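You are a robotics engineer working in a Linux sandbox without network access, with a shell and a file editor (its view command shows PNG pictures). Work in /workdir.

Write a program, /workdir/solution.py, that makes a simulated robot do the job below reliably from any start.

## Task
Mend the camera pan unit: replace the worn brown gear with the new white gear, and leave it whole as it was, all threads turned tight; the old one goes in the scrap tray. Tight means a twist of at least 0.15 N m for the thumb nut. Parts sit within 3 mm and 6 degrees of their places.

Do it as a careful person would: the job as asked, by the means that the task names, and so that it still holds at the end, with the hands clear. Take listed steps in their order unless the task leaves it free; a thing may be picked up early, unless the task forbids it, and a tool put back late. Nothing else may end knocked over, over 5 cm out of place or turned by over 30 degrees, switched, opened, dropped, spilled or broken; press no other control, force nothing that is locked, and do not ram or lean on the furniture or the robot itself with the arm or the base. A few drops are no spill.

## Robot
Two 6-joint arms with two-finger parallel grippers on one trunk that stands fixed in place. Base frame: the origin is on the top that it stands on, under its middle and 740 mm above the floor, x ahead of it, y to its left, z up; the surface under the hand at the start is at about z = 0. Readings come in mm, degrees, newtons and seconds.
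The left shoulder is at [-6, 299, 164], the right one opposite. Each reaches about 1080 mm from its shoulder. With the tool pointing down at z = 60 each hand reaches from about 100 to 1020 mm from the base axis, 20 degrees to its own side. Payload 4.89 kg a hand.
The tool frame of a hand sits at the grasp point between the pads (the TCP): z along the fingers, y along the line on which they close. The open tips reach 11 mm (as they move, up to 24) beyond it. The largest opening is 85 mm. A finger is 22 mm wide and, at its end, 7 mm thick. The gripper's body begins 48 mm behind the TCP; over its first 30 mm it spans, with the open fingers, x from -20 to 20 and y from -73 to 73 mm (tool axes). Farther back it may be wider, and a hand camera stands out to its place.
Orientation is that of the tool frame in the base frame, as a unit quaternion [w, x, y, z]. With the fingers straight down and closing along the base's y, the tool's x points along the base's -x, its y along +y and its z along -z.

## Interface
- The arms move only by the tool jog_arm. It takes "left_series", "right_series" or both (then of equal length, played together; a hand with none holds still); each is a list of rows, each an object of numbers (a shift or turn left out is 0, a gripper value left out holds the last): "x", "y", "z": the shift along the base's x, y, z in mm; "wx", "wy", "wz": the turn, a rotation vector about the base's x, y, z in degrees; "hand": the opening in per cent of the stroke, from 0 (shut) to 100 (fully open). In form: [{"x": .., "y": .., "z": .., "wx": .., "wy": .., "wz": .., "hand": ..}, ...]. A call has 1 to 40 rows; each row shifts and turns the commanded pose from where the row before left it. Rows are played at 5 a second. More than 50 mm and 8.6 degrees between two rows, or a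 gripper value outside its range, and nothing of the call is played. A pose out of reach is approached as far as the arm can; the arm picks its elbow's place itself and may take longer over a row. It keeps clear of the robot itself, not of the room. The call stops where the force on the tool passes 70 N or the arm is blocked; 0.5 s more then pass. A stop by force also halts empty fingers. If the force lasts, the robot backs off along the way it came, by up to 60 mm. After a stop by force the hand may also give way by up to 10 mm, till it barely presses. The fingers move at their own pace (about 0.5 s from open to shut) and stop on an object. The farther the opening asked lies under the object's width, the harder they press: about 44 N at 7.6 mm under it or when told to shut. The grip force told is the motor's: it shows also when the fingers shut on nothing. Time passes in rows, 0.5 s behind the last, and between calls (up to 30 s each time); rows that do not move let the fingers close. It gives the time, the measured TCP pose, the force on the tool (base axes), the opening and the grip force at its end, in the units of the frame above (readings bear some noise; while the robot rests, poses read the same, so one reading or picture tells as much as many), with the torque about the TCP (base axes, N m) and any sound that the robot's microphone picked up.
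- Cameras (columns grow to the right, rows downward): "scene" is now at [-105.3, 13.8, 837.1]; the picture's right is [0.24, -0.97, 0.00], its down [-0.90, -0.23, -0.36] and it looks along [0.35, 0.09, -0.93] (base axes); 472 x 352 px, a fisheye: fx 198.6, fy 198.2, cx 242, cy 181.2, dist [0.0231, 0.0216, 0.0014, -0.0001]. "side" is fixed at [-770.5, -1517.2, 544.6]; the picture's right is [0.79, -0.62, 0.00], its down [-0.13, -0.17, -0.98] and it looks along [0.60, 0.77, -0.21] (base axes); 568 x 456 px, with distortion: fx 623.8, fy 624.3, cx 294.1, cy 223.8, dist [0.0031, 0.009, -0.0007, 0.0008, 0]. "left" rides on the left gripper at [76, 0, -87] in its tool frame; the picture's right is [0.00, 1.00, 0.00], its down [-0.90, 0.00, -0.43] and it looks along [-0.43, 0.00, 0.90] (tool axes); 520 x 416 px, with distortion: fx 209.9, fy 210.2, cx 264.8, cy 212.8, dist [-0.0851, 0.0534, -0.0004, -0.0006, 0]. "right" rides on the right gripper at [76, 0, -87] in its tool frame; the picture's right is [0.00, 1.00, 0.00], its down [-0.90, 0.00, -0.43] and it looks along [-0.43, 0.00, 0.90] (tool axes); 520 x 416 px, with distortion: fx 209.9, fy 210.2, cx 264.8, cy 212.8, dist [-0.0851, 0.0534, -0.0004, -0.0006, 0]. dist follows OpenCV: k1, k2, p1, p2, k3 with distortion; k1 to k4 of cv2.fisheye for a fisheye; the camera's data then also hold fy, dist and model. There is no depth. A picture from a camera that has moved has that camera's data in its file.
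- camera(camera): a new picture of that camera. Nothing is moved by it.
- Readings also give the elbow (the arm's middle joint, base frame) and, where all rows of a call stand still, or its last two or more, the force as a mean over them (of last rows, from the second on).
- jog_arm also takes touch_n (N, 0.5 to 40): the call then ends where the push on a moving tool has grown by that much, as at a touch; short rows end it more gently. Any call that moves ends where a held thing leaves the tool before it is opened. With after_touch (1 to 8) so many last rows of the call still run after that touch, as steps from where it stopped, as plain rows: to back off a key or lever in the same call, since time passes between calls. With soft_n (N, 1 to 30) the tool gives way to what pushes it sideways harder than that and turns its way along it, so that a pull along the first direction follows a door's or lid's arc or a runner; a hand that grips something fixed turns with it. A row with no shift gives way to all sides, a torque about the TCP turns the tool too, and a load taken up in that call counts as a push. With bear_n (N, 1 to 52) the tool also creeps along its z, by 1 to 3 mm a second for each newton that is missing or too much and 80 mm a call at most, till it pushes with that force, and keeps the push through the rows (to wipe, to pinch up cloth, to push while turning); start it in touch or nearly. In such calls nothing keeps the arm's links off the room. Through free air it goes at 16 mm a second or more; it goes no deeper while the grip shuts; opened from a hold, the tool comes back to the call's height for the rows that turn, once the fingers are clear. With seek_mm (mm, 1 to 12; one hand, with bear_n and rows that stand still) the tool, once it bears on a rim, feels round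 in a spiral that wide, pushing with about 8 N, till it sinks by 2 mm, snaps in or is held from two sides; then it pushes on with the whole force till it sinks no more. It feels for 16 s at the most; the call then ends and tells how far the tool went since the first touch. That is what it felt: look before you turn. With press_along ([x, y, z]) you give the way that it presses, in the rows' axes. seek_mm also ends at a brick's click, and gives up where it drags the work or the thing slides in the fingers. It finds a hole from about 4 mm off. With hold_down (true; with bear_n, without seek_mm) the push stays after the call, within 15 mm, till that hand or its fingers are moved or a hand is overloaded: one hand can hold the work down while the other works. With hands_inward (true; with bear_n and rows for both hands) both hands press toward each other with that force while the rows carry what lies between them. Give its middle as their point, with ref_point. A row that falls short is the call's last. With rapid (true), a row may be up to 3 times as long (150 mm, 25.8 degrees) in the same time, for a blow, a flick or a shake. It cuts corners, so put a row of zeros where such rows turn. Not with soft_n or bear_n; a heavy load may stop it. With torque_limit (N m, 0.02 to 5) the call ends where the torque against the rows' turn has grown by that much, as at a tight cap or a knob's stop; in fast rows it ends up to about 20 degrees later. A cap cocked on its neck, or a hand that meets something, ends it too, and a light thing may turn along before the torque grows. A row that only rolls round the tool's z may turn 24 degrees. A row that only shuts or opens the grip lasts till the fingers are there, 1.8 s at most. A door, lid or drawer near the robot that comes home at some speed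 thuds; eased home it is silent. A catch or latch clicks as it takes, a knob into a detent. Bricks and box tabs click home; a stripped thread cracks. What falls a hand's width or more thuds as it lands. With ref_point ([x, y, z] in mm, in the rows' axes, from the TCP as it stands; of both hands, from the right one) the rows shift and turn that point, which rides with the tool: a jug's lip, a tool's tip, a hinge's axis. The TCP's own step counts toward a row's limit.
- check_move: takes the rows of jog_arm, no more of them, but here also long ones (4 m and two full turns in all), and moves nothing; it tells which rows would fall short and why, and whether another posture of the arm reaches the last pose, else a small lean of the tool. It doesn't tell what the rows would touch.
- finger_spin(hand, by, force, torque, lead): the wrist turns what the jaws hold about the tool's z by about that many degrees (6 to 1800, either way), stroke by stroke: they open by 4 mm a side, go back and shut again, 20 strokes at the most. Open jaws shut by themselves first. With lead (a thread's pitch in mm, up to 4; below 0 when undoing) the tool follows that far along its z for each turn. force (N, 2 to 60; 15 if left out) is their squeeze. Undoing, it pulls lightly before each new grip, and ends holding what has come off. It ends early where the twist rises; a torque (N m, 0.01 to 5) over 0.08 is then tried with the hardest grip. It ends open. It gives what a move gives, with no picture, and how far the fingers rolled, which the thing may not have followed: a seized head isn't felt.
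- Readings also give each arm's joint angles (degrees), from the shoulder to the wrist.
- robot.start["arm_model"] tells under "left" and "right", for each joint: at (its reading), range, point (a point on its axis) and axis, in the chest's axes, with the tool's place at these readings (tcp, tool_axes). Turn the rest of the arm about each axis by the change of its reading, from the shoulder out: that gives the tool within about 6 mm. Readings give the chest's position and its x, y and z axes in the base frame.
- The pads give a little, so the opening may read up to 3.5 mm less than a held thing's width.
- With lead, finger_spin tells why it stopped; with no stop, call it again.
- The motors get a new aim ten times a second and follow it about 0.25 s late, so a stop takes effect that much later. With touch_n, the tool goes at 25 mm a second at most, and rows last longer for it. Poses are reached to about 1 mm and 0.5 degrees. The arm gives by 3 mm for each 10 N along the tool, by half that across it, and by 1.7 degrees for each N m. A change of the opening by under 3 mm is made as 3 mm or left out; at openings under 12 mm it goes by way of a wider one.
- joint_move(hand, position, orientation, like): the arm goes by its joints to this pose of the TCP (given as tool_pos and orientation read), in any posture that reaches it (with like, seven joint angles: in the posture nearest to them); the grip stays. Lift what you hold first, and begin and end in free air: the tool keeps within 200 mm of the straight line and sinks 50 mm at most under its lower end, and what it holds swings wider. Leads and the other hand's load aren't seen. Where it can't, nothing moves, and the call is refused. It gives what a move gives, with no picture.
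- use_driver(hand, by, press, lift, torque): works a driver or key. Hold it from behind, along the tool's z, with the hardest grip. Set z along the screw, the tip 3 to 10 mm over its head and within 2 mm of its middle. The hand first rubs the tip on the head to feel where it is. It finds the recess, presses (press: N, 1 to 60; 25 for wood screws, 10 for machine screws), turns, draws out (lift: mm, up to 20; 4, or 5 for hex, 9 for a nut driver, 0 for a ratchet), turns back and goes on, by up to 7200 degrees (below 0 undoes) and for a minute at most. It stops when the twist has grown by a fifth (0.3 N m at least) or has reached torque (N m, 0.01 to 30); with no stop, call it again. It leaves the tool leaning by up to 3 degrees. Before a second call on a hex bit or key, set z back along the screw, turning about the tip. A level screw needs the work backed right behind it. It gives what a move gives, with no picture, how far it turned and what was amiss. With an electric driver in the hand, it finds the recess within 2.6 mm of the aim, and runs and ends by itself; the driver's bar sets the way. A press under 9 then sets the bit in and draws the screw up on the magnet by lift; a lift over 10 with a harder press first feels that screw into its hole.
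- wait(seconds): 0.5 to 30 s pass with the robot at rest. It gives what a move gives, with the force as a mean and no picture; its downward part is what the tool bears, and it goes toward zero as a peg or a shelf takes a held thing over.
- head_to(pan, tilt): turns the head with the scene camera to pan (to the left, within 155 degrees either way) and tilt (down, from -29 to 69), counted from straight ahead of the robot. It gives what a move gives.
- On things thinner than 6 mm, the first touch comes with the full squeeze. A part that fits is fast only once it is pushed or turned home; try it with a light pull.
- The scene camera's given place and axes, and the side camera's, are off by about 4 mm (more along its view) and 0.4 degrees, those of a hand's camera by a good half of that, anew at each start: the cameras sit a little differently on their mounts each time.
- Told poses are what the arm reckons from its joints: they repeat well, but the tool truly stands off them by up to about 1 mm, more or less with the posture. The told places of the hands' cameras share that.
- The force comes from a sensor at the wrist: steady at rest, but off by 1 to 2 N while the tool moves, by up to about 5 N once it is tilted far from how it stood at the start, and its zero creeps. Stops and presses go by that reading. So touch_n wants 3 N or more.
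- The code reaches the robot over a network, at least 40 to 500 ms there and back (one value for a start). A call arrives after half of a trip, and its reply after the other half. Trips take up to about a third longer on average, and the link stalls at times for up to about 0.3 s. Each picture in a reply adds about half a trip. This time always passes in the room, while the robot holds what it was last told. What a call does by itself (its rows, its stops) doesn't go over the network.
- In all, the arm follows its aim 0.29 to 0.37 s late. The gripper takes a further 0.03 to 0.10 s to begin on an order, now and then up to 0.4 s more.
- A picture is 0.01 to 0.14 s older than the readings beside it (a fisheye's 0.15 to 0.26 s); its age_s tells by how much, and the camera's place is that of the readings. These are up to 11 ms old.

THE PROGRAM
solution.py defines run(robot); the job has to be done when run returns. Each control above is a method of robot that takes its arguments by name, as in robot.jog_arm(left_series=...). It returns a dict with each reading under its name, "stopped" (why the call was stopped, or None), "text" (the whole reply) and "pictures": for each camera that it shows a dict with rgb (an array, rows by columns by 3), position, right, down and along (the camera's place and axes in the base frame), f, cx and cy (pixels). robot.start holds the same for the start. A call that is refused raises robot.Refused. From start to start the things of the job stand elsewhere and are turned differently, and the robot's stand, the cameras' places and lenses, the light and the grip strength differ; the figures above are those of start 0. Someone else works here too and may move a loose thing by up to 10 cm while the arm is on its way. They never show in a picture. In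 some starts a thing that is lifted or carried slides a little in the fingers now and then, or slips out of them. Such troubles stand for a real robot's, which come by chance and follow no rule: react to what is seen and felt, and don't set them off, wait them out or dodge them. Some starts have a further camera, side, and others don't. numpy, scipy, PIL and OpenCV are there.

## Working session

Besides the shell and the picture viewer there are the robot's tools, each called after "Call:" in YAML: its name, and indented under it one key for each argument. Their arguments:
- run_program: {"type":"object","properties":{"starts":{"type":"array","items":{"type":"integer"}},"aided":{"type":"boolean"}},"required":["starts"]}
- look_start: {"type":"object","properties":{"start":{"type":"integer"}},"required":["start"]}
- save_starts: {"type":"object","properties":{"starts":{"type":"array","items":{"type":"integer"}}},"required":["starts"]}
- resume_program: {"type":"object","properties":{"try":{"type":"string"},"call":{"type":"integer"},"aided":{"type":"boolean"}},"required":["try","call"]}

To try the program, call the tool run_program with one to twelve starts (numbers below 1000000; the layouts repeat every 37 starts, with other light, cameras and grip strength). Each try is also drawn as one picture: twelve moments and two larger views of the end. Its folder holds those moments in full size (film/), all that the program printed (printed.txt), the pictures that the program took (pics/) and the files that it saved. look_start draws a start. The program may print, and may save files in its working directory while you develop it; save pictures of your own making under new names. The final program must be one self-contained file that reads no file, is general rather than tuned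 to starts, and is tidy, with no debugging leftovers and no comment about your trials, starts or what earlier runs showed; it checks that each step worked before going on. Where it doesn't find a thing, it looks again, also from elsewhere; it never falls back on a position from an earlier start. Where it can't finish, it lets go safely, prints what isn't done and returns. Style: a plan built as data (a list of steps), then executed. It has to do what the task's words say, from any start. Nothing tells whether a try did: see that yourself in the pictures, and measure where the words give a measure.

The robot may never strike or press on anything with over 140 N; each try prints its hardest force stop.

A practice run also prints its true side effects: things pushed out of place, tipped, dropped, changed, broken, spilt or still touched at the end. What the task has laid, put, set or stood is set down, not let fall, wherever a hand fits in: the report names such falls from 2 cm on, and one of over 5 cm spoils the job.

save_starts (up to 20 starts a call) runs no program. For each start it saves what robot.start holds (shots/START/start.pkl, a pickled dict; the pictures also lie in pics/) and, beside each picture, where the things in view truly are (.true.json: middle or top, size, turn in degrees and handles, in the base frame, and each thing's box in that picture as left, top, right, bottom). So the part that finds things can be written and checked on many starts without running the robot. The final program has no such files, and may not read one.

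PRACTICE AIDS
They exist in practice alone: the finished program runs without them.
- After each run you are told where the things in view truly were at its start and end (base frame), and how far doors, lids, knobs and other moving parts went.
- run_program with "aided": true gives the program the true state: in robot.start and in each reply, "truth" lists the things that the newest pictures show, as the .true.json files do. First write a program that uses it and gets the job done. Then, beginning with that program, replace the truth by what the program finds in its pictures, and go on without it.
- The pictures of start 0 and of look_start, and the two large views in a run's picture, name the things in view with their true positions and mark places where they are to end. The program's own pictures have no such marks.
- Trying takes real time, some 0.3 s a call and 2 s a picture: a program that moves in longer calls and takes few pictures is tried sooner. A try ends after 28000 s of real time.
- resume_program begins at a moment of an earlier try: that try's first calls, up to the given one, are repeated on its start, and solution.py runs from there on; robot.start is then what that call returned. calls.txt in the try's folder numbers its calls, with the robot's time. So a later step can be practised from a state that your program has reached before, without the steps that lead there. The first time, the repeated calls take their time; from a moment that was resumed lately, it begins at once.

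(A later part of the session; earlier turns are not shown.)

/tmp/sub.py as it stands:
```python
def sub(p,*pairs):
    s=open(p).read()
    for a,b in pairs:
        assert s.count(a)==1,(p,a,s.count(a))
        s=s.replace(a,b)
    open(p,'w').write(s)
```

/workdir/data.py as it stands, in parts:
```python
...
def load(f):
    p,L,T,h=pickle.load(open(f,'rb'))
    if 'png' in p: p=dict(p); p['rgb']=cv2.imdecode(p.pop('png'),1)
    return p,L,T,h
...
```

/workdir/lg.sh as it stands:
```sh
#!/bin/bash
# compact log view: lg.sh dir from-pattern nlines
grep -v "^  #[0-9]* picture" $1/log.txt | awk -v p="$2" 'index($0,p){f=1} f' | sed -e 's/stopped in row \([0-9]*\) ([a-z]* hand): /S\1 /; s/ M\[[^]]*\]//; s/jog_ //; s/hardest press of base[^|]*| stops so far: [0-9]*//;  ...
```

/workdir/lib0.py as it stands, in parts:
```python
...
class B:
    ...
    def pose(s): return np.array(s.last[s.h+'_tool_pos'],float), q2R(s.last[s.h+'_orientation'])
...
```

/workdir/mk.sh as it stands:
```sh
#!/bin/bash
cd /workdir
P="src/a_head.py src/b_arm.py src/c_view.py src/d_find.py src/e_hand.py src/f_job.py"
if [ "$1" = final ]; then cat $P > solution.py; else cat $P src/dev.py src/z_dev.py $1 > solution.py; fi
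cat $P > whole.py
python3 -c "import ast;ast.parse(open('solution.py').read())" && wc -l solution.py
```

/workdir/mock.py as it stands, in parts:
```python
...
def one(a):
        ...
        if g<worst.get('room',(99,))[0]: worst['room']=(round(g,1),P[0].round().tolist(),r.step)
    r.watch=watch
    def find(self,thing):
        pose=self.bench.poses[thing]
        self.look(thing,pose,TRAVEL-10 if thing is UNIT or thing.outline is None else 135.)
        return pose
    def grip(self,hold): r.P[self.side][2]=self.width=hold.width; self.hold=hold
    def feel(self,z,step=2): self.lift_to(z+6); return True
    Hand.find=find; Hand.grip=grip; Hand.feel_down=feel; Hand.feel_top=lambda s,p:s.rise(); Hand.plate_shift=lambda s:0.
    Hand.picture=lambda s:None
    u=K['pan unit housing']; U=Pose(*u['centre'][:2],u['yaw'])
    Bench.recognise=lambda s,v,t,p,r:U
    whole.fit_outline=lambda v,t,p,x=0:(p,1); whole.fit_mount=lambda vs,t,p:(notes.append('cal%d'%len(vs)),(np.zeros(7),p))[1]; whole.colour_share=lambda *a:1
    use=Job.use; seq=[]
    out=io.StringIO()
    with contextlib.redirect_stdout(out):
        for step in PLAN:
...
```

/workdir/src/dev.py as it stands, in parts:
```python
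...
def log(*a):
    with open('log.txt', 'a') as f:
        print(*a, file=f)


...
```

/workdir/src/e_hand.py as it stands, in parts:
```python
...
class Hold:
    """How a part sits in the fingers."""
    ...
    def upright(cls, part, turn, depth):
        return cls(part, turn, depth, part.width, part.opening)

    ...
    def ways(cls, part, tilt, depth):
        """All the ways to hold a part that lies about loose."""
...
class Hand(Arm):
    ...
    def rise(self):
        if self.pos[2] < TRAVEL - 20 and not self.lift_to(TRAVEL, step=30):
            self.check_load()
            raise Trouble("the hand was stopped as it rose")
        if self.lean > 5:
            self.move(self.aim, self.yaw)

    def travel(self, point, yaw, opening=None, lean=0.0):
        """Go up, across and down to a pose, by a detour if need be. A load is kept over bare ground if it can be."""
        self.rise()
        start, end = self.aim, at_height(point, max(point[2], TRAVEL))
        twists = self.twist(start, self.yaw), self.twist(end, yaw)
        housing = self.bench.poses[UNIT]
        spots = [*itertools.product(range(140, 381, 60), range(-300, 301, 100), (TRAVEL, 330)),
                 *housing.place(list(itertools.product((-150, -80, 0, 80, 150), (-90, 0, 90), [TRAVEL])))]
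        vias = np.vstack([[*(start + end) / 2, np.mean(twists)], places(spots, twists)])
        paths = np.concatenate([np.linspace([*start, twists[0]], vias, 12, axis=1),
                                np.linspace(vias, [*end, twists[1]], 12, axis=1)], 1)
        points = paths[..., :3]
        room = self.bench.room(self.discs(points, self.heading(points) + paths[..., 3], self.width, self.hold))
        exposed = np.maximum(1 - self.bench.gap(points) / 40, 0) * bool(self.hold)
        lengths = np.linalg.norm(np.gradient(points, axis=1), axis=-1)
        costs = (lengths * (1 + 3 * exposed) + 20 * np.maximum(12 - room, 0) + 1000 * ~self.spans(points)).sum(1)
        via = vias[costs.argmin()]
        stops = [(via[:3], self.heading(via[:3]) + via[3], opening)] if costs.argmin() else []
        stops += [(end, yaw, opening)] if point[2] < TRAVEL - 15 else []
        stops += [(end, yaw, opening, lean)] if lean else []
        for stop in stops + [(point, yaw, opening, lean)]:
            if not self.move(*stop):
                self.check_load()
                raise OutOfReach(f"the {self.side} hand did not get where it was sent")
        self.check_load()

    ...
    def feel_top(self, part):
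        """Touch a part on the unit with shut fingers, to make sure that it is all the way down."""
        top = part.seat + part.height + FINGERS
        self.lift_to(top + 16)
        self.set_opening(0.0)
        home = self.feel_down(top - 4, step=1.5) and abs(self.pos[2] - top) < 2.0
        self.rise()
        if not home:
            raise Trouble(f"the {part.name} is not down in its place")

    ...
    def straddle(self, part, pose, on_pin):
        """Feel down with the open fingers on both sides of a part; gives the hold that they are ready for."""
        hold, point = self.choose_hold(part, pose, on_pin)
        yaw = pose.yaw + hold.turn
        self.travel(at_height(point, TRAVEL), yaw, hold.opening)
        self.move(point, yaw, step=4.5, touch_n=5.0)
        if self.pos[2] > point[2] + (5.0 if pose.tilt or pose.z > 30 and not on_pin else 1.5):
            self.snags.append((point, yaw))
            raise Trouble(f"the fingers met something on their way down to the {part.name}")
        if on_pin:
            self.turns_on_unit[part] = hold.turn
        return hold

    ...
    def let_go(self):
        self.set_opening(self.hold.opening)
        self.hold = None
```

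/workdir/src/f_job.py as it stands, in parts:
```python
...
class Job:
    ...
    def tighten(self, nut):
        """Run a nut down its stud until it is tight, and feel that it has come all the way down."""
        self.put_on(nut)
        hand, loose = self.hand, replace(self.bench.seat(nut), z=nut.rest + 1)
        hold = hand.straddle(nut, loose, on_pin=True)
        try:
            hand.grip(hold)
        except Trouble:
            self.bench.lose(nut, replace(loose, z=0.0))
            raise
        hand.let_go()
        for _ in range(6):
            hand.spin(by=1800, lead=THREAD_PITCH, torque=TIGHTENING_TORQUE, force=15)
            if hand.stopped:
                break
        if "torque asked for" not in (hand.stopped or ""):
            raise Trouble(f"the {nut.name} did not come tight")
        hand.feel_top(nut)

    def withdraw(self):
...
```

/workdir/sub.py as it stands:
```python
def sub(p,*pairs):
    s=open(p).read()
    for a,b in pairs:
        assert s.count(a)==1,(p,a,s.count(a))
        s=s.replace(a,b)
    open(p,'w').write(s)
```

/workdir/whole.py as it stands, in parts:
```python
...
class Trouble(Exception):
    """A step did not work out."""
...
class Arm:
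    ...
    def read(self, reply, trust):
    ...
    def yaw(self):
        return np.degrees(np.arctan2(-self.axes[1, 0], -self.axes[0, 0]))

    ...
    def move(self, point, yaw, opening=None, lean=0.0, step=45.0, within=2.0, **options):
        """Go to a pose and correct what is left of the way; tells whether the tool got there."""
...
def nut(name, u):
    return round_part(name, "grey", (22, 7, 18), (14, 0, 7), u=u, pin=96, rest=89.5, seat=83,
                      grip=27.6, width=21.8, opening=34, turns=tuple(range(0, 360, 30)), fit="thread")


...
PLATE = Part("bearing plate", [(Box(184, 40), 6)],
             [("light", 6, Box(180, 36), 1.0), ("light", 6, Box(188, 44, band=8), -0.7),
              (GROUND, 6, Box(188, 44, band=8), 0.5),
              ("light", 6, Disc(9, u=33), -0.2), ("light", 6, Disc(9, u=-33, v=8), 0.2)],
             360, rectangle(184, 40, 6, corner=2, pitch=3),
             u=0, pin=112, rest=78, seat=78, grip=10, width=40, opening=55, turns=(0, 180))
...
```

```bash
cd /workdir && ./lg.sh runs/036_start204 "== put_on bearing" 95 150 | grep -v "match\|outline"
```

```text
== put_on bearing plate
  #277 838s r [226.4, 101.9, 174.5] yaw 28.6 F[0.2, -0.2, -0.2] w28.1  
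   > find pan unit (159.60 65.00 yaw -61.51 z 0.0)
     T pan unit housing [160.0, 65.0, 48.0] -62.0 0 [0.0, 96.0]
== take bearing plate
  #280 841s r [365.5, 38.4, 184.3] yaw 29.7 F[0.3, -0.5, 0.3] w28.1  
  #281 842s r [365.5, 38.3, 135.0] yaw 29.7 F[0.5, -0.1, 0.3] w28.1  
   > find bearing plate (299.62 1.04 yaw -59.92 z 18.0)
     T bearing plate [300.0, 0.0, 21.0] -60.0 0 [18.0, 24.0]
  #284 844s r [365.6, 38.5, 185.0] yaw 29.7 F[0.4, -0.6, -0.6] w28.1  
  #285 848s r [299.4, 1.1, 185.0] yaw 120.0 F[0.1, 0.0, -0.3] w54.8  
  #286 856s r [299.9, 1.0, 27.2] yaw 120.0 F[0.7, 0.0, 0.5] w54.8 {'touch_n': 5.0} 
   > straddle bearing plate (180.0, 10.0, 0.0, True, 0.0)
  #287 858s r [299.9, 0.9, 27.3] yaw 120.0 F[0.3, -0.2, 0.6] w39.6  
  #288 860s r [299.3, 0.6, 184.4] yaw 120.0 F[0.5, -0.1, -1.2] w39.6  
== fit bearing plate
  #290 862s r [158.9, 64.8, 184.9] yaw 138.4 F[0.8, -0.3, -1.3] w39.6  
  #291 863s r [159.3, 64.7, 185.1] yaw 118.6 F[0.4, 0.0, -1.5] w39.6  
  #292 864s r [159.4, 64.6, 148.2] yaw 118.6 F[0.3, -0.2, -1.0] w39.6  
   > plate_shift  -0.2765200092730993
  #294 866s r [159.6, 64.7, 143.8] yaw 118.6 F[0.3, -0.5, -0.8] w39.6  
  #295 867s r [159.4, 66.0, 144.5] yaw 118.6 F[0.3, -0.4, -1.2] w39.6  
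  #296 876s r [158.9, 65.8, 104.4] yaw 118.6 F[0.7, -0.3, -0.7] w39.6 {'touch_n': 3.5} 
  #297 880s r [159.3, 65.4, 91.0] yaw 118.7 F[0.2, -0.1, 0.8] w39.6 {'touch_n': 3.5} S18 TOUCH
  #298 883s r [159.3, 65.6, 91.0] yaw 118.2 F[0.4, -0.1, 2.3] w39.6 {'bear_n': 4, 'soft_n': 1} 
  #299 884s r [159.2, 65.5, 91.0] yaw 118.2 F[0.5, -0.4, 2.0] w39.6 {'touch_n': 3.5} S3 TOUCH
  #300 887s r [159.0, 65.3, 91.0] yaw 118.4 F[0.7, -0.4, 0.3] w39.6 {'bear_n': 4, 'soft_n': 1} 
  #301 888s r [158.9, 65.3, 91.0] yaw 118.4 F[0.9, -0.2, -0.2] w39.6 {'touch_n': 3.5} S3 TOUCH
  #302 891s r [159.7, 65.3, 91.0] yaw 118.5 F[0.0, -2.3, 6.0] w39.6 {'bear_n': 5, 'soft_n': 1} 
  #303 892s r [159.6, 65.3, 91.0] yaw 118.4 F[0.4, -0.5, 1.3] w39.6 {'touch_n': 3.5} S4 TOUCH
  #304 895s r [159.7, 65.1, 90.9] yaw 118.5 F[0.3, -1.7, 5.7] w39.6 {'bear_n': 6, 'soft_n': 1} 
  #305 897s r [159.5, 65.2, 91.0] yaw 118.5 F[0.4, 0.2, -0.5] w39.6 {'touch_n': 3.5} S3 TOUCH
  #306 900s r [159.3, 65.0, 90.9] yaw 118.5 F[0.0, -1.5, 6.2] w39.6 {'bear_n': 7, 'soft_n': 1} 
  #307 900s r [159.2, 64.9, 91.0] yaw 118.5 F[0.6, -0.2, 1.0] w39.6 {'touch_n': 3.5} S2 TOUCH
  #308 903s r [159.0, 64.9, 90.9] yaw 118.2 F[-0.3, -2.4, 8.2] w39.6 {'bear_n': 8, 'soft_n': 1} 
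  #309 905s r [159.0, 64.9, 90.9] yaw 118.2 F[0.5, -0.2, 0.6] w55.1  
  !! fit bearing plate Trouble('the bearing plate does not go down its pin')
  !! put_on bearing plate Trouble('the bearing plate does not go down its pin')
== recover 
  #310 907s r [159.1, 64.2, 182.5] yaw 118.2 F[0.5, 0.1, -0.1] w55.1  
== put_on bearing plate
  #312 911s r [92.8, 27.9, 172.6] yaw -151.3 F[0.4, -0.1, -0.1] w55.1  
  #313 912s r [92.8, 28.4, 174.7] yaw -151.3 F[0.4, -0.1, 0.3] w55.1  
   > find pan unit (159.52 65.11 yaw -61.54 z 0.0)
     T pan unit housing [160.0, 65.0, 48.0] -62.0 0 [0.0, 96.0]
== take bearing plate
  #316 913s r [92.8, 28.4, 174.6] yaw -151.3 F[0.2, -0.3, -0.1] w55.1  
   > find pan unit (159.52 65.16 yaw -61.56 z 0.0)
     T pan unit housing [160.0, 65.0, 48.0] -62.0 0 [0.0, 96.0]
  #319 915s r [159.7, 65.2, 184.1] yaw -157.0 F[-0.1, -0.1, -0.3] w55.1  
  #320 919s r [159.3, 65.4, 184.4] yaw 118.5 F[0.5, -0.1, -0.1] w55.1  
  #321 924s r [159.3, 65.2, 87.2] yaw 118.6 F[0.3, -0.2, 0.3] w55.1 {'touch_n': 5.0} 
   > straddle bearing plate (180.0, 10.0, 0.0, True, 0.0)
  #322 926s r [159.2, 65.2, 87.3] yaw 118.6 F[0.4, -0.9, 0.4] w39.6  
  #323 929s r [159.1, 65.2, 124.9] yaw 118.6 F[0.8, -0.3, -1.6] w39.6  
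  #324 930s r [158.9, 65.1, 185.2] yaw 118.6 F[0.4, -0.3, -1.2] w39.6  
== fit bearing plate
  #326 932s r [158.9, 65.1, 184.9] yaw 118.6 F[0.7, -0.5, -1.1] w39.6  
  #327 933s r [159.7, 64.9, 148.3] yaw 118.6 F[0.3, -0.1, -0.9] w39.6  
   > plate_shift  -1.0001036983991085
  #329 934s r [158.6, 66.1, 143.9] yaw 118.6 F[0.2, -0.2, -1.0] w39.6  
  #330 943s r [158.6, 65.9, 104.5] yaw 118.6 F[0.5, -0.2, -1.2] w39.6 {'touch_n': 3.5} 
  #331 947s r [158.8, 66.2, 90.9] yaw 118.3 F[0.4, -0.3, -1.0] w39.6 {'touch_n': 3.5} S17 TOUCH
  #332 950s r [159.1, 65.7, 90.0] yaw 118.2 F[0.0, -0.8, 3.1] w39.6 {'bear_n': 4, 'soft_n': 1} 
  #333 951s r [159.1, 65.7, 90.0] yaw 118.2 F[0.6, -0.2, 0.3] w39.6 {'touch_n': 3.5} S3 TOUCH
  #334 954s r [159.0, 65.7, 90.0] yaw 118.2 F[0.6, -0.6, 2.9] w39.6 {'bear_n': 4, 'soft_n': 1} 
  #335 955s r [158.9, 65.7, 90.0] yaw 118.2 F[0.8, -0.6, 0.5] w39.6 {'touch_n': 3.5} S3 TOUCH
  #336 958s r [159.0, 65.8, 90.0] yaw 118.2 F[-0.3, -1.1, 5.4] w39.6 {'bear_n': 5, 'soft_n': 1} 
  #337 960s r [159.0, 65.8, 90.0] yaw 118.2 F[0.4, 0.5, 0.3] w39.6 {'touch_n': 3.5} S4 TOUCH
  #338 962s r [159.2, 65.8, 90.0] yaw 118.2 F[-0.4, -1.4, 7.0] w39.6 {'bear_n': 6, 'soft_n': 1} 
  #339 964s r [159.3, 65.8, 90.0] yaw 118.2 F[0.4, 0.1, 0.5] w39.6 {'touch_n': 3.5} S3 TOUCH
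  #340 966s r [159.1, 65.8, 90.0] yaw 118.2 F[-0.2, 1.2, 5.2] w39.6 {'bear_n': 7, 'soft_n': 1} 
  #341 968s r [159.1, 65.7, 90.0] yaw 118.2 F[0.3, -0.5, 1.0] w39.6 {'touch_n': 3.5} S2 TOUCH
  #342 970s r [159.0, 65.7, 90.0] yaw 118.3 F[-0.9, -1.7, 8.4] w39.6 {'bear_n': 8, 'soft_n': 1} 
  #343 972s r [159.0, 65.7, 90.0] yaw 118.3 F[0.0, 0.0, 0.1] w55.1  
  !! fit bearing plate Trouble('the bearing plate does not go down its pin')
  !! put_on bearing plate Trouble('the bearing plate does not go down its pin')
== recover 
  #344 974s r [158.7, 65.1, 182.1] yaw 118.3 F[0.1, -0.7, 0.0] w55.1  
== put_on bearing plate
  #346 978s r [91.9, 29.0, 173.8] yaw -151.9 F[0.5, 0.1, -0.3] w55.1  
   > find pan unit (159.37 64.98 yaw -61.53 z 0.0)
     T pan unit housing [160.0, 65.0, 48.0] -62.0 0 [0.0, 96.0]
== take bearing plate
  #349 980s r [92.1, 29.1, 173.5] yaw -152.0 F[0.3, 0.1, 0.1] w55.1  
```

```bash
cd /workdir && cat > t46.py <<'E'
import pickle,glob,sys
d=sys.argv[1]; lo,hi=int(sys.argv[2]),int(sys.argv[3]); names=sys.argv[4:]
for f in sorted(glob.glob(d+'/p*.pkl')):
    n=int(f.split('/p')[-1].split('_')[0])
    if lo<=n<=hi:
        p,r,T,c=pickle.load(open(f,'rb'))
        print(n,[(t['name'][:8],t.get('centre'),t.get('yaw'),t.get('tilt'),t.get('foot_top_z')) for t in T if any(x in t['name'] for x in names)])
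E
python3 t46.py runs/036_start204 277 400 plate spacer housing; ./lg.sh runs/036_start204 "#349" 40 150 | grep -v "match\|outline"; ./lg.sh runs/036_start203 "#235" 22 150 | grep -v "match\|outline"
```

```text
278 [('pan unit', [160.0, 65.0, 48.0], -62.0, 0, [0.0, 96.0]), ('orange s', [146.0, 88.0, 72.0], -61.0, 0, [68.0, 77.0]), ('bearing ', [300.0, 0.0, 21.0], -60.0, 0, [18.0, 24.0]), ('plate re', [45.0, -190.0, 9.0], -90.0, 0, [0.0, 18.0])]
282 [('pan unit', [160.0, 65.0, 48.0], -62.0, 0, [0.0, 96.0]), ('orange s', [146.0, 88.0, 72.0], -61.0, 0, [68.0, 77.0]), ('bearing ', [300.0, 0.0, 21.0], -60.0, 0, [18.0, 24.0]), ('plate re', [45.0, -190.0, 9.0], -90.0, 0, [0.0, 18.0])]
293 [('pan unit', [160.0, 65.0, 48.0], -62.0, 0, [0.0, 96.0]), ('bearing ', [160.0, 64.0, 138.0], -61.0, 0, [135.0, 141.0]), ('plate re', [45.0, -190.0, 9.0], -90.0, 0, [0.0, 18.0])]
314 [('pan unit', [160.0, 65.0, 48.0], -62.0, 0, [0.0, 96.0]), ('bearing ', [159.0, 64.0, 81.0], -62.0, 0, [78.0, 84.0]), ('plate re', [45.0, -190.0, 9.0], -90.0, 0, [0.0, 18.0])]
317 [('pan unit', [160.0, 65.0, 48.0], -62.0, 0, [0.0, 96.0]), ('bearing ', [159.0, 64.0, 81.0], -62.0, 0, [78.0, 84.0]), ('plate re', [45.0, -190.0, 9.0], -90.0, 0, [0.0, 18.0])]
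328 [('pan unit', [160.0, 65.0, 48.0], -62.0, 0, [0.0, 96.0]), ('bearing ', [160.0, 64.0, 142.0], -62.0, 0, [138.0, 145.0]), ('plate re', [45.0, -190.0, 9.0], -90.0, 0, [0.0, 18.0])]
347 [('pan unit', [160.0, 65.0, 48.0], -62.0, 0, [0.0, 96.0]), ('bearing ', [159.0, 65.0, 81.0], -62.0, 0, [78.0, 84.0]), ('plate re', [45.0, -190.0, 9.0], -90.0, 0, [0.0, 18.0])]
350 [('pan unit', [160.0, 65.0, 48.0], -62.0, 0, [0.0, 96.0]), ('bearing ', [159.0, 65.0, 81.0], -62.0, 0, [78.0, 84.0]), ('plate re', [45.0, -190.0, 9.0], -90.0, 0, [0.0, 18.0])]
362 [('pan unit', [160.0, 65.0, 48.0], -62.0, 0, [0.0, 96.0]), ('bearing ', [159.0, 65.0, 142.0], -62.0, 0, [138.0, 145.0]), ('plate re', [45.0, -190.0, 9.0], -90.0, 0, [0.0, 18.0])]
370 [('pan unit', [160.0, 65.0, 48.0], -62.0, 0, [0.0, 96.0]), ('bearing ', [160.0, 65.0, 81.0], -62.0, 0, [78.0, 84.0]), ('plate re', [45.0, -190.0, 9.0], -90.0, 0, [0.0, 18.0])]
373 [('pan unit', [160.0, 65.0, 48.0], -62.0, 0, [0.0, 96.0]), ('bearing ', [160.0, 65.0, 81.0], -62.0, 0, [78.0, 84.0]), ('plate re', [45.0, -190.0, 9.0], -90.0, 0, [0.0, 18.0])]
377 [('pan unit', [160.0, 65.0, 48.0], -62.0, 0, [0.0, 96.0]), ('bearing ', [160.0, 65.0, 81.0], -62.0, 0, [78.0, 84.0]), ('plate re', [45.0, -190.0, 9.0], -90.0, 0, [0.0, 18.0])]
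394 [('pan unit', [160.0, 65.0, 48.0], -62.0, 0, [0.0, 96.0]), ('bearing ', [160.0, 65.0, 81.0], -62.0, 0, [78.0, 84.0]), ('plate re', [45.0, -190.0, 9.0], -90.0, 0, [0.0, 18.0])]
397 [('pan unit', [160.0, 65.0, 48.0], -62.0, 0, [0.0, 96.0]), ('bearing ', [160.0, 65.0, 81.0], -62.0, 0, [78.0, 84.0]), ('plate re', [45.0, -190.0, 9.0], -90.0, 0, [0.0, 18.0])]
  #349 980s r [92.1, 29.1, 173.5] yaw -152.0 F[0.3, 0.1, 0.1] w55.1  
   > find pan unit (159.49 65.10 yaw -61.52 z 0.0)
     T pan unit housing [160.0, 65.0, 48.0] -62.0 0 [0.0, 96.0]
  #352 982s r [159.2, 64.8, 183.6] yaw -158.0 F[0.5, -0.4, 0.0] w55.1  
  #353 985s r [159.5, 64.9, 183.5] yaw 118.3 F[0.5, -0.4, 0.1] w55.1  
  #354 990s r [159.2, 65.1, 86.8] yaw 118.4 F[0.2, -0.7, 0.2] w55.1 {'touch_n': 5.0} 
   > straddle bearing plate (180.0, 10.0, 0.0, True, 0.0)
  #355 992s r [159.1, 65.1, 87.0] yaw 118.4 F[0.3, -0.9, 2.3] w39.6  
  #356 995s r [159.0, 65.1, 124.2] yaw 118.4 F[0.5, -0.1, -1.6] w39.6  
  #357 996s r [159.0, 64.9, 184.9] yaw 118.4 F[0.5, -0.2, -1.2] w39.6  
== fit bearing plate
  #359 998s r [159.8, 64.8, 184.0] yaw 118.4 F[0.2, -0.4, -1.1] w39.6  
  #360 999s r [159.7, 64.8, 184.1] yaw 118.4 F[0.3, 0.0, -0.8] w39.6  
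  #361 1000s r [159.0, 64.9, 148.6] yaw 118.4 F[0.3, -0.2, -0.4] w39.6  
   > plate_shift  -0.45542928589932785
  #363 1001s r [159.1, 65.2, 144.6] yaw 118.4 F[0.2, -0.3, -1.3] w39.6  
  #364 1010s r [159.1, 65.5, 104.4] yaw 118.4 F[0.7, -0.2, -0.7] w39.6 {'touch_n': 3.5} 
  #365 1015s r [159.3, 65.8, 87.2] yaw 118.4 F[1.2, -0.6, 0.5] w39.6 {'touch_n': 3.5} S21 TOUCH
  #366 1016s r [159.2, 65.8, 87.2] yaw 118.4 F[0.5, -0.4, 0.2] w55.1  
  #367 1018s r [159.2, 65.5, 185.3] yaw 118.4 F[0.2, -0.4, 0.1] w55.1  
  #369 1022s r [93.0, 28.7, 174.3] yaw -151.0 F[0.5, 0.3, 0.1] w55.1  
   > find pan unit (159.27 64.79 yaw -61.52 z 0.0)
     T pan unit housing [160.0, 65.0, 48.0] -62.0 0 [0.0, 96.0]
     share light 0.94
== put_on thumb nut at the motor end
  #372 1024s r [92.4, 29.1, 174.2] yaw -151.4 F[0.6, -0.5, 0.3] w55.1  
   > find pan unit (159.50 64.91 yaw -61.61 z 0.0)
     T pan unit housing [160.0, 65.0, 48.0] -62.0 0 [0.0, 96.0]
== take thumb nut at the motor end
  #375 1026s r [251.4, -47.3, 184.2] yaw -179.7 F[0.1, -0.2, 0.1] w55.1  
  #376 1028s r [251.7, -46.9, 134.9] yaw -179.7 F[0.4, 0.2, 0.5] w55.1  
     share blue 0.00
     share red 0.00
  #235 700s l [301.5, -0.1, 39.5] yaw 29.9 F[-0.5, 0.0, 1.7] w30.0 {'touch_n': 5.0} S35 TOUCH
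  !! straddle blue gear Trouble('the fingers met something on their way down to the blue gear')
  !! take blue gear Trouble('the fingers met something on their way down to the blue gear')
  !! put_on blue gear Trouble('the fingers met something on their way down to the blue gear')
== recover 
  #236 702s l [301.6, -0.1, 39.4] yaw 29.9 F[0.1, -0.1, 0.8] w44.1  
  #237 703s l [301.2, 0.6, 184.6] yaw 29.9 F[0.1, -0.6, 0.1] w44.1  
== put_on blue gear
  #239 706s l [243.4, -67.1, 175.7] yaw -24.0 F[-0.2, 0.2, 0.4] w44.1  
   > find pan unit (174.09 -35.88 yaw -113.78 z 0.0)
     T pan unit housing [174.0, -36.0, 48.0] -114.0 0 [0.0, 96.0]
== take blue gear
  #242 708s l [339.5, -65.4, 185.1] yaw -60.0 F[-0.5, -0.3, 0.7] w44.1  
  #243 709s l [339.1, -65.8, 135.3] yaw -59.9 F[-0.2, -0.4, 1.1] w44.1  
     share blue 0.11
     share red 0.00
  #246 710s l [339.7, -65.9, 185.9] yaw -59.9 F[0.0, -0.9, 0.2] w44.1  
  #247 715s l [295.0, 80.5, 185.1] yaw 60.1 F[-0.1, -1.0, 0.4] w44.1  
```

```bash
cd /workdir && for d in runs/030_* runs/036_*; do python3 - $d <<'E'
import sys,re
d=sys.argv[1]; L=open(d+'/log.txt').read().split('\n'); out=[]; on=False
for i,l in enumerate(L):
    if l.startswith('== '): on=l.startswith('== fit bearing')
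    if l.startswith('== fit bearing'): out.append('|')
    if 'straddle bearing' in l: g=re.search(r"([-\d.]+)\] yaw",L[i-1])[1]; out.append('g'+g)
    if on:
        if 'plate_shift' in l: out.append('s%.1f'%float(l.split()[-1]))
        m=re.search(r"([-\d.]+)\] yaw.*(TOUCH|bear_n)",l)
        if m: out.append(m[1]+m[2][0])
        if '!!' in l: out.append('!!')
print(d[5:],' '.join(out[1:])[:230])
E
done
```

```text
030_start101 g27.9 | s-1.5 86.6T
030_start102 g27.6 | s-0.4 87.5T
030_start103 g27.4 | s-2.1 86.8T
030_start104 g27.7 | s-2.0 119.7T 104.8b 104.6T 91.1b 87.3T
030_start105 g27.8 | s-1.7 87.7T
030_start106 g27.4 | s-2.3 90.6T 87.2b 87.2T
030_start107 g28.0 | s0.2 87.5T
030_start108 g27.8 | s-1.8 87.4T
030_start109 g27.8 | s-0.7 87.5T
030_start110 g27.7 | s-1.2 102.0T 93.4b 90.8T 87.6b 87.6T
030_start111 g27.8 | s0.8 87.5T
030_start112 g23.9 | s-1.9 101.8T
036_start200 g27.8 | s-0.9 90.6T 90.6b 90.6T 90.6b 90.7T 90.3b 90.4T 90.3b 90.3T 90.3b 90.3T 90.3b !! !! g86.8 g88.1 | s0.4 88.3T
036_start201 g26.9 | s-1.6 86.7T
036_start202 g28.4 | s0.3 87.9T
036_start203 g26.8 | s0.1 86.6T
036_start204 g27.2 | s-0.3 91.0T 91.0b 91.0T 91.0b 91.0T 91.0b 91.0T 90.9b 91.0T 90.9b 91.0T 90.9b !! !! g87.2 | s-1.0 90.9T 90.0b 90.0T 90.0b 90.0T 90.0b 90.0T 90.0b 90.0T 90.0b 90.0T 90.0b !! !! g86.8 | s-0.5 87.2T
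036_start205 g26.9 | s0.4 86.6T
036_start206 g27.2 | s-2.2 87.0T
036_start207 g27.5 | s0.0 104.3T 100.1b 91.0T 87.8b 87.7T
036_start208 g27.5 | s-1.0 87.2T
036_start209 g27.8 | s-0.2 87.1T
036_start210 g27.3 | s0.6 96.4T 93.2b 92.7T 92.4b 92.4T 92.3b 92.3T 92.3b 92.3T 92.3b 92.3T 92.3b !! !! g88.2 | s-1.8 88.3T
036_start211 g27.0 | s-1.4 86.3T
```

```bash
cd /workdir && grep -n "!!" runs/036_start200/log.txt | head; ./lg.sh runs/036_start200 "!! fit bearing" 50 150 | grep -v "match\|outline"; python3 t46.py runs/036_start200 270 350 "bearing"; ./lg.sh runs/036_start210 "== fit bearing" 26 150 | grep -v "match\|outline";  python3 t46.py runs/036_start210 370 440 "bearing"
```

```text
437:  !! fit bearing plate Trouble('the bearing plate does not go down its pin')
438:  !! put_on bearing plate Trouble('the bearing plate does not go down its pin')
460:  !! take bearing plate Trouble('the bearing plate slipped out of the fingers')
461:  !! put_on bearing plate Trouble('the bearing plate slipped out of the fingers')
  !! fit bearing plate Trouble('the bearing plate does not go down its pin')
  !! put_on bearing plate Trouble('the bearing plate does not go down its pin')
== recover 
  #316 870s r [190.9, 32.7, 182.0] yaw 89.0 F[-0.5, 0.0, -0.1] w55.1  
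== put_on bearing plate
  #318 874s r [115.5, 34.3, 173.3] yaw 178.9 F[-0.7, -0.6, -0.4] w55.1  
   > find pan unit (191.71 33.07 yaw -90.81 z 0.0)
     T pan unit housing [192.0, 33.0, 48.0] -91.0 0 [0.0, 96.0]
== take bearing plate
  #321 875s r [115.7, 34.3, 173.4] yaw 178.7 F[-0.6, -0.4, -0.1] w55.1  
   > find pan unit (191.79 33.04 yaw -90.78 z 0.0)
     T pan unit housing [192.0, 33.0, 48.0] -91.0 0 [0.0, 96.0]
  #324 879s r [190.8, 32.6, 183.8] yaw 89.4 F[-0.3, -0.5, 0.0] w55.1  
  #325 884s r [190.5, 33.1, 86.8] yaw 89.0 F[-0.4, -0.2, -0.4] w55.1 {'touch_n': 5.0} 
   > straddle bearing plate (180.0, 10.0, 0.0, True, 0.0)
  #326 886s r [191.0, 33.1, 87.1] yaw 89.0 F[-0.4, -0.2, 0.2] w39.7  
  #327 888s r [191.1, 32.9, 115.8] yaw 89.0 F[-0.5, -0.1, -0.3] w0.0  S8 the held thing left the tool
  !! take bearing plate Trouble('the bearing plate slipped out of the fingers')
  !! put_on bearing plate Trouble('the bearing plate slipped out of the fingers')
== recover 
  #328 889s r [191.1, 32.9, 115.6] yaw 89.0 F[-0.3, -0.1, -0.4] w13.9  
  #329 890s r [191.0, 32.9, 185.9] yaw 89.0 F[0.0, -0.3, -0.4] w13.9  
== put_on bearing plate
  #331 894s r [115.5, 33.7, 174.4] yaw 179.0 F[-0.2, -0.5, -0.5] w13.9  
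   > find pan unit (191.14 32.87 yaw -90.57 z 0.0)
     T pan unit housing [192.0, 33.0, 48.0] -90.0 0 [0.0, 96.0]
== take bearing plate
  #334 896s r [114.8, 33.8, 174.7] yaw 179.4 F[-0.2, -0.6, -0.2] w13.9  
   > find pan unit (191.53 32.94 yaw -90.56 z 0.0)
     T pan unit housing [192.0, 33.0, 48.0] -90.0 0 [0.0, 96.0]
  #337 900s r [192.1, 32.5, 185.3] yaw 89.5 F[0.0, -0.5, -0.1] w55.1  
  #338 905s r [191.7, 32.6, 88.1] yaw 89.6 F[-0.7, -0.8, 0.2] w54.8 {'touch_n': 5.0} 
   > straddle bearing plate (180.0, 10.0, 0.0, True, 0.0)
  #339 907s r [191.6, 32.6, 88.2] yaw 89.6 F[-0.5, -0.4, 1.5] w39.7  
  #340 910s r [191.6, 32.3, 125.6] yaw 89.6 F[-0.2, 0.0, -1.4] w39.7  
  #341 911s r [191.3, 32.2, 185.4] yaw 89.6 F[-0.2, -0.8, -1.6] w39.7  
== fit bearing plate
  #343 912s r [191.3, 32.2, 185.1] yaw 89.6 F[-0.3, -0.8, -1.3] w39.7  
  #344 913s r [191.4, 32.2, 185.2] yaw 89.6 F[-0.3, -0.9, -1.2] w39.7  
  #345 914s r [191.4, 32.2, 148.8] yaw 89.6 F[-0.1, -0.4, -1.5] w39.7  
   > plate_shift  0.4296721391923839
  #347 915s r [191.5, 32.4, 144.4] yaw 89.6 F[-0.5, -0.2, -1.3] w39.7  
282 [('bearing ', [240.0, -160.0, 21.0], -30.0, 0, [18.0, 24.0])]
285 [('bearing ', [240.0, -160.0, 21.0], -30.0, 0, [18.0, 24.0])]
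289 [('bearing ', [240.0, -160.0, 21.0], -30.0, 0, [18.0, 24.0])]
300 [('bearing ', [192.0, 32.0, 138.0], -91.0, 0, [135.0, 141.0])]
319 [('bearing ', [192.0, 33.0, 81.0], -91.0, 0, [78.0, 84.0])]
322 [('bearing ', [192.0, 33.0, 81.0], -91.0, 0, [78.0, 84.0])]
332 [('bearing ', [192.0, 34.0, 81.0], -90.0, 0, [78.0, 84.0])]
335 [('bearing ', [192.0, 34.0, 81.0], -90.0, 0, [78.0, 84.0])]
346 [('bearing ', [192.0, 33.0, 141.0], -90.0, 1, [137.0, 145.0])]
== fit bearing plate
  #390 965s r [128.3, -134.8, 184.0] yaw -5.3 F[0.4, -1.2, -0.6] w39.6  
  #391 967s r [246.2, -113.6, 184.2] yaw -37.9 F[0.8, -1.0, -0.1] w39.6  
  #392 968s r [246.1, -113.0, 148.6] yaw -37.9 F[0.2, -1.0, -0.3] w39.6  
   > plate_shift  0.5706667234390395
  #394 969s r [245.8, -113.0, 144.2] yaw -37.9 F[0.7, -1.0, 0.2] w39.6  
  #395 978s r [246.1, -113.1, 104.5] yaw -37.9 F[0.0, -1.0, 0.0] w39.6 {'touch_n': 3.5} 
  #396 981s r [246.2, -112.6, 96.4] yaw -37.8 F[0.2, -1.2, 1.4] w39.6 {'touch_n': 3.5} S11 TOUCH
  #397 983s r [246.2, -113.0, 93.2] yaw -37.9 F[0.8, -0.7, 0.0] w39.6 {'bear_n': 4, 'soft_n': 1} 
  #398 985s r [246.2, -113.0, 92.7] yaw -37.8 F[1.3, -0.9, -0.2] w39.6 {'touch_n': 3.5} S5 TOUCH
  #399 988s r [246.3, -112.9, 92.4] yaw -37.8 F[0.8, -1.3, 4.4] w39.6 {'bear_n': 4, 'soft_n': 1} 
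  #400 989s r [246.2, -113.0, 92.4] yaw -37.8 F[1.0, -0.8, 1.0] w39.6 {'touch_n': 3.5} S3 TOUCH
  #401 991s r [246.3, -112.8, 92.3] yaw -37.8 F[2.7, -1.5, 4.1] w39.6 {'bear_n': 5, 'soft_n': 1} 
  #402 992s r [246.2, -112.9, 92.3] yaw -37.8 F[0.9, -0.5, 1.4] w39.6 {'touch_n': 3.5} S3 TOUCH
  #403 995s r [246.3, -112.9, 92.3] yaw -37.8 F[0.5, -1.2, 4.0] w39.6 {'bear_n': 6, 'soft_n': 1} 
  #404 996s r [246.3, -113.1, 92.3] yaw -37.8 F[0.5, -0.9, 1.6] w39.6 {'touch_n': 3.5} S2 TOUCH
  #405 999s r [246.3, -113.3, 92.3] yaw -37.8 F[2.0, -1.1, 5.7] w39.6 {'bear_n': 7, 'soft_n': 1} 
  #406 1000s r [246.2, -113.3, 92.3] yaw -37.8 F[0.2, -0.8, 2.2] w39.6 {'touch_n': 3.5} S3 TOUCH
  #407 1003s r [246.2, -113.2, 92.3] yaw -37.8 F[-0.3, -1.3, 6.9] w39.6 {'bear_n': 8, 'soft_n': 1} 
  #408 1005s r [246.2, -113.3, 92.3] yaw -37.8 F[0.7, -0.5, 0.6] w55.2  
  !! fit bearing plate Trouble('the bearing plate does not go down its pin')
  !! put_on bearing plate Trouble('the bearing plate does not go down its pin')
== recover 
  #409 1006s r [245.6, -113.9, 182.3] yaw -37.8 F[0.6, -0.7, 0.4] w55.2  
== put_on bearing plate
  #411 1010s r [199.8, -173.9, 173.0] yaw -127.5 F[0.7, -0.1, 0.9] w55.2  
375 [('bearing ', [80.0, -160.0, 21.0], 0.0, 0, [18.0, 24.0])]
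378 [('bearing ', [80.0, -160.0, 21.0], 0.0, 0, [18.0, 24.0])]
382 [('bearing ', [80.0, -160.0, 21.0], 0.0, 0, [18.0, 24.0])]
393 [('bearing ', [246.0, -113.0, 137.0], -38.0, 1, [133.0, 141.0])]
413 [('bearing ', [246.0, -113.0, 81.0], -38.0, 0, [78.0, 84.0])]
416 [('bearing ', [246.0, -113.0, 81.0], -38.0, 0, [78.0, 84.0])]
426 [('bearing ', [246.0, -113.0, 141.0], -38.0, 1, [138.0, 145.0])]
434 [('bearing ', [247.0, -114.0, 81.0], -38.0, 0, [78.0, 84.0])]
437 [('bearing ', [247.0, -114.0, 81.0], -38.0, 0, [78.0, 84.0])]
```

```bash
cd /workdir && python3 - <<'E'
from sub import sub
sub('src/e_hand.py',
('''        self.move(point, yaw, step=4.5, touch_n=5.0)
        if self.pos[2] > point[2] + (5.0 if pose.tilt or pose.z > 30 and not on_pin else 1.5):
''','''        self.move(point, yaw, step=4.5, within=1.2, touch_n=5.0)
        if self.pos[2] > point[2] + (5.0 if pose.tilt or pose.z > 30 and not on_pin else 2.0):
'''),
('''        """Touch a part on the unit with shut fingers, to make sure that it is all the way down."""''',
 '''        """Touch a part on the unit with shut fingers; tells whether it is all the way down."""'''),
('''        self.rise()
        if not home:
            raise Trouble(f"the {part.name} is not down in its place")
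''','''        self.rise()
        return home
'''))
sub('src/f_job.py',
('''        hand.feel_top(nut)
''','''        if not hand.feel_top(nut):
            raise Trouble(f"the {nut.name} is not all the way down")
'''),
('''            hand.let_go()
            if home:
''','''            hand.let_go()
            if part is PLATE:
                home = hand.feel_top(part)
            if home:
'''))
sub('mock.py',("Hand.feel_top=lambda s,p:s.rise()","Hand.feel_top=lambda s,p:s.rise() or True"))
E
./mk.sh; ./lg.sh runs/036_start206 "== take_off spacer" 60 150 | grep -v "match\|outline" | head -50
```

```text
1601 solution.py
== take_off spacer
== take spacer
  #106 531s r [156.8, 146.7, 175.1] yaw 106.0 F[-0.7, -0.8, -0.9] w55.2  
   > find pan unit (177.86 73.64 yaw -164.26 z 0.0)
     T pan unit housing [178.0, 74.0, 48.0] -164.0 0 [0.0, 96.0]
  #109 535s r [204.6, 80.6, 185.5] yaw 15.7 F[-1.0, -0.4, -1.4] w27.9  
  #110 540s r [204.0, 81.1, 93.3] yaw 15.9 F[-0.7, -0.5, -1.3] w27.9 {'touch_n': 5.0} 
   > straddle spacer (180.0, 25.5, 0.0, True, 0.0)
  #111 542s r [204.0, 81.1, 93.0] yaw 15.9 F[-1.0, -1.0, -1.1] w12.8  
  #112 544s r [203.9, 80.7, 110.8] yaw 15.9 F[-0.6, 0.2, -1.7] w12.8  
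  #113 545s r [203.7, 80.3, 184.6] yaw 15.9 F[-0.7, -0.5, -1.6] w12.8  
== park 
  #115 550s r [148.0, -42.7, 184.6] yaw 134.8 F[-0.7, -0.3, -2.0] w0.0  heard: thud | S17 the held thing left the tool
  !! park  Trouble('the spacer slipped out of the fingers')
  !! take_off spacer Trouble('the spacer slipped out of the fingers')
== recover 
  #116 551s r [148.0, -42.7, 184.4] yaw 134.7 F[-0.6, 0.0, -1.8] w14.1  
== take_off spacer
== take spacer
  #118 554s r [128.2, 30.8, 185.2] yaw 105.0 F[-0.9, -0.7, -2.2] w14.1  
  #119 555s r [128.4, 30.8, 134.8] yaw 105.0 F[-0.3, -0.7, -1.5] w14.1  
     share blue 0.00
     share red 0.00
  #122 557s r [128.3, 30.9, 185.4] yaw 105.0 F[-1.0, -0.3, -1.8] w14.1  
  #123 562s r [230.8, 49.7, 184.7] yaw 0.1 F[-0.7, -0.8, -2.0] w14.1  
  #124 563s r [231.0, 50.2, 134.7] yaw 0.2 F[-0.2, -0.9, -1.5] w14.1  
  #127 565s r [230.6, 50.3, 184.8] yaw 0.2 F[-1.1, -0.7, -2.1] w14.1  
  #128 570s r [185.9, -134.8, 184.4] yaw -120.2 F[-0.5, -0.5, -1.5] w14.1  
  #129 571s r [185.1, -135.7, 135.0] yaw -120.2 F[-1.2, -1.0, -1.4] w14.1  
     body spacer near (154.50 -29.70 yaw 0.00 z 0.0) -> (154.33 -29.90 yaw -180.00 z 0.0) [154.3, -29.9, 4.5] unit (177.86 73.64 yaw -164.26 z 0.0)
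  #132 575s r [185.2, -135.7, 185.2] yaw -120.2 F[-0.4, -0.7, -1.8] w14.1  
  #133 577s r [154.5, -105.6, 185.0] yaw -90.0 F[-0.8, 0.1, -1.8] w14.1  
  #134 579s r [154.3, -105.8, 135.6] yaw -90.0 F[-0.3, 0.1, -1.4] w14.1  
     share blue 0.00
     share red 0.00
   > find spacer (154.31 -29.81 yaw 180.00 z 0.0)
     T orange spacer [154.0, -30.0, 4.0] 36.0 0 [0.0, 9.0]
  #137 581s r [154.0, -106.2, 184.8] yaw -90.0 F[-0.5, -0.1, -1.8] w14.1  
  #138 586s r [154.5, -30.1, 184.6] yaw 60.1 F[-0.8, -0.6, -1.7] w27.9  
  #139 594s r [154.7, -30.3, 26.2] yaw 60.0 F[-0.7, -0.7, -1.1] w27.9 {'touch_n': 5.0} 
   > straddle spacer (240.0, 25.5, 0.0, True, 0.0)
  #140 596s r [154.8, -30.2, 26.2] yaw 60.0 F[-0.7, -0.7, -1.3] w12.0  
  #141 598s r [154.5, -30.6, 186.1] yaw 60.0 F[-0.7, -0.1, -1.7] w12.0  
== park 
  #143 602s r [140.7, -60.3, 186.0] yaw 150.1 F[-1.0, -0.2, -1.1] w12.0  
  #144 604s r [140.3, -60.5, 42.1] yaw 150.0 F[-0.8, -0.4, -0.9] w12.0  
  #145 606s r [140.7, -59.9, 26.5] yaw 150.0 F[-0.7, -0.6, -1.8] w12.0 {'touch_n': 3.5} S8 TOUCH
  #146 608s r [140.7, -59.9, 26.5] yaw 150.0 F[-0.9, -0.4, -1.8] w27.9  
  #147 610s r [140.4, -60.5, 184.9] yaw 150.0 F[-0.7, -0.1, -1.9] w27.9  
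== take_off brass output gear
```

```bash
cd /workdir && awk 'length>120{print FILENAME":"FNR": "$0}' src/[a-f]_*.py; python3 -m pyflakes whole.py 2>&1 | head
```

```text
src/c_view.py:56:         masks["light"], masks["dark"] = masks["grey"] & (light > -0.3), (masks["grey"] | masks["brown"]) & (light < -0.3)
src/c_view.py:154:     shift = offsets[peak] + (offsets[1] - offsets[0]) * 0.5 * (before - after) / np.minimum(before - 2 * top + after, -1e-9)
src/e_hand.py:305:         holds = [Hold.upright(part, turn, depth) for turn in part.turns] if on_pin else Hold.ways(part, pose.tilt, depth)
python3.13: No module named pyflakes
```

```bash
cd /workdir && python3 - <<'E'
from sub import sub
sub('src/c_view.py',
('''        masks["light"], masks["dark"] = masks["grey"] & (light > -0.3), (masks["grey"] | masks["brown"]) & (light < -0.3)
''','''        masks["light"] = masks["grey"] & (light > -0.3)
        masks["dark"] = (masks["grey"] | masks["brown"]) & (light < -0.3)
'''),
('''    shift = offsets[peak] + (offsets[1] - offsets[0]) * 0.5 * (before - after) / np.minimum(before - 2 * top + after, -1e-9)
''','''    fraction = 0.5 * (before - after) / np.minimum(before - 2 * top + after, -1e-9)
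    shift = offsets[peak] + (offsets[1] - offsets[0]) * fraction
'''))
sub('src/e_hand.py',
('''        holds = [Hold.upright(part, turn, depth) for turn in part.turns] if on_pin else Hold.ways(part, pose.tilt, depth)
''','''        holds = Hold.ways(part, pose.tilt, depth)
        if on_pin:
            holds = [Hold.upright(part, turn, depth) for turn in part.turns]
'''))
E
./mk.sh final; grep -n "log(\|pickle\|truth\|open(" solution.py
```

```text
1469 solution.py
220:# Colours as log(red / green) and log(blue / green), counted from the colour of the mat.
241:        red, green, blue = np.moveaxis(np.log(cv2.GaussianBlur(self.rgb, (0, 0), 0.8) + 10), -1, 0)
```

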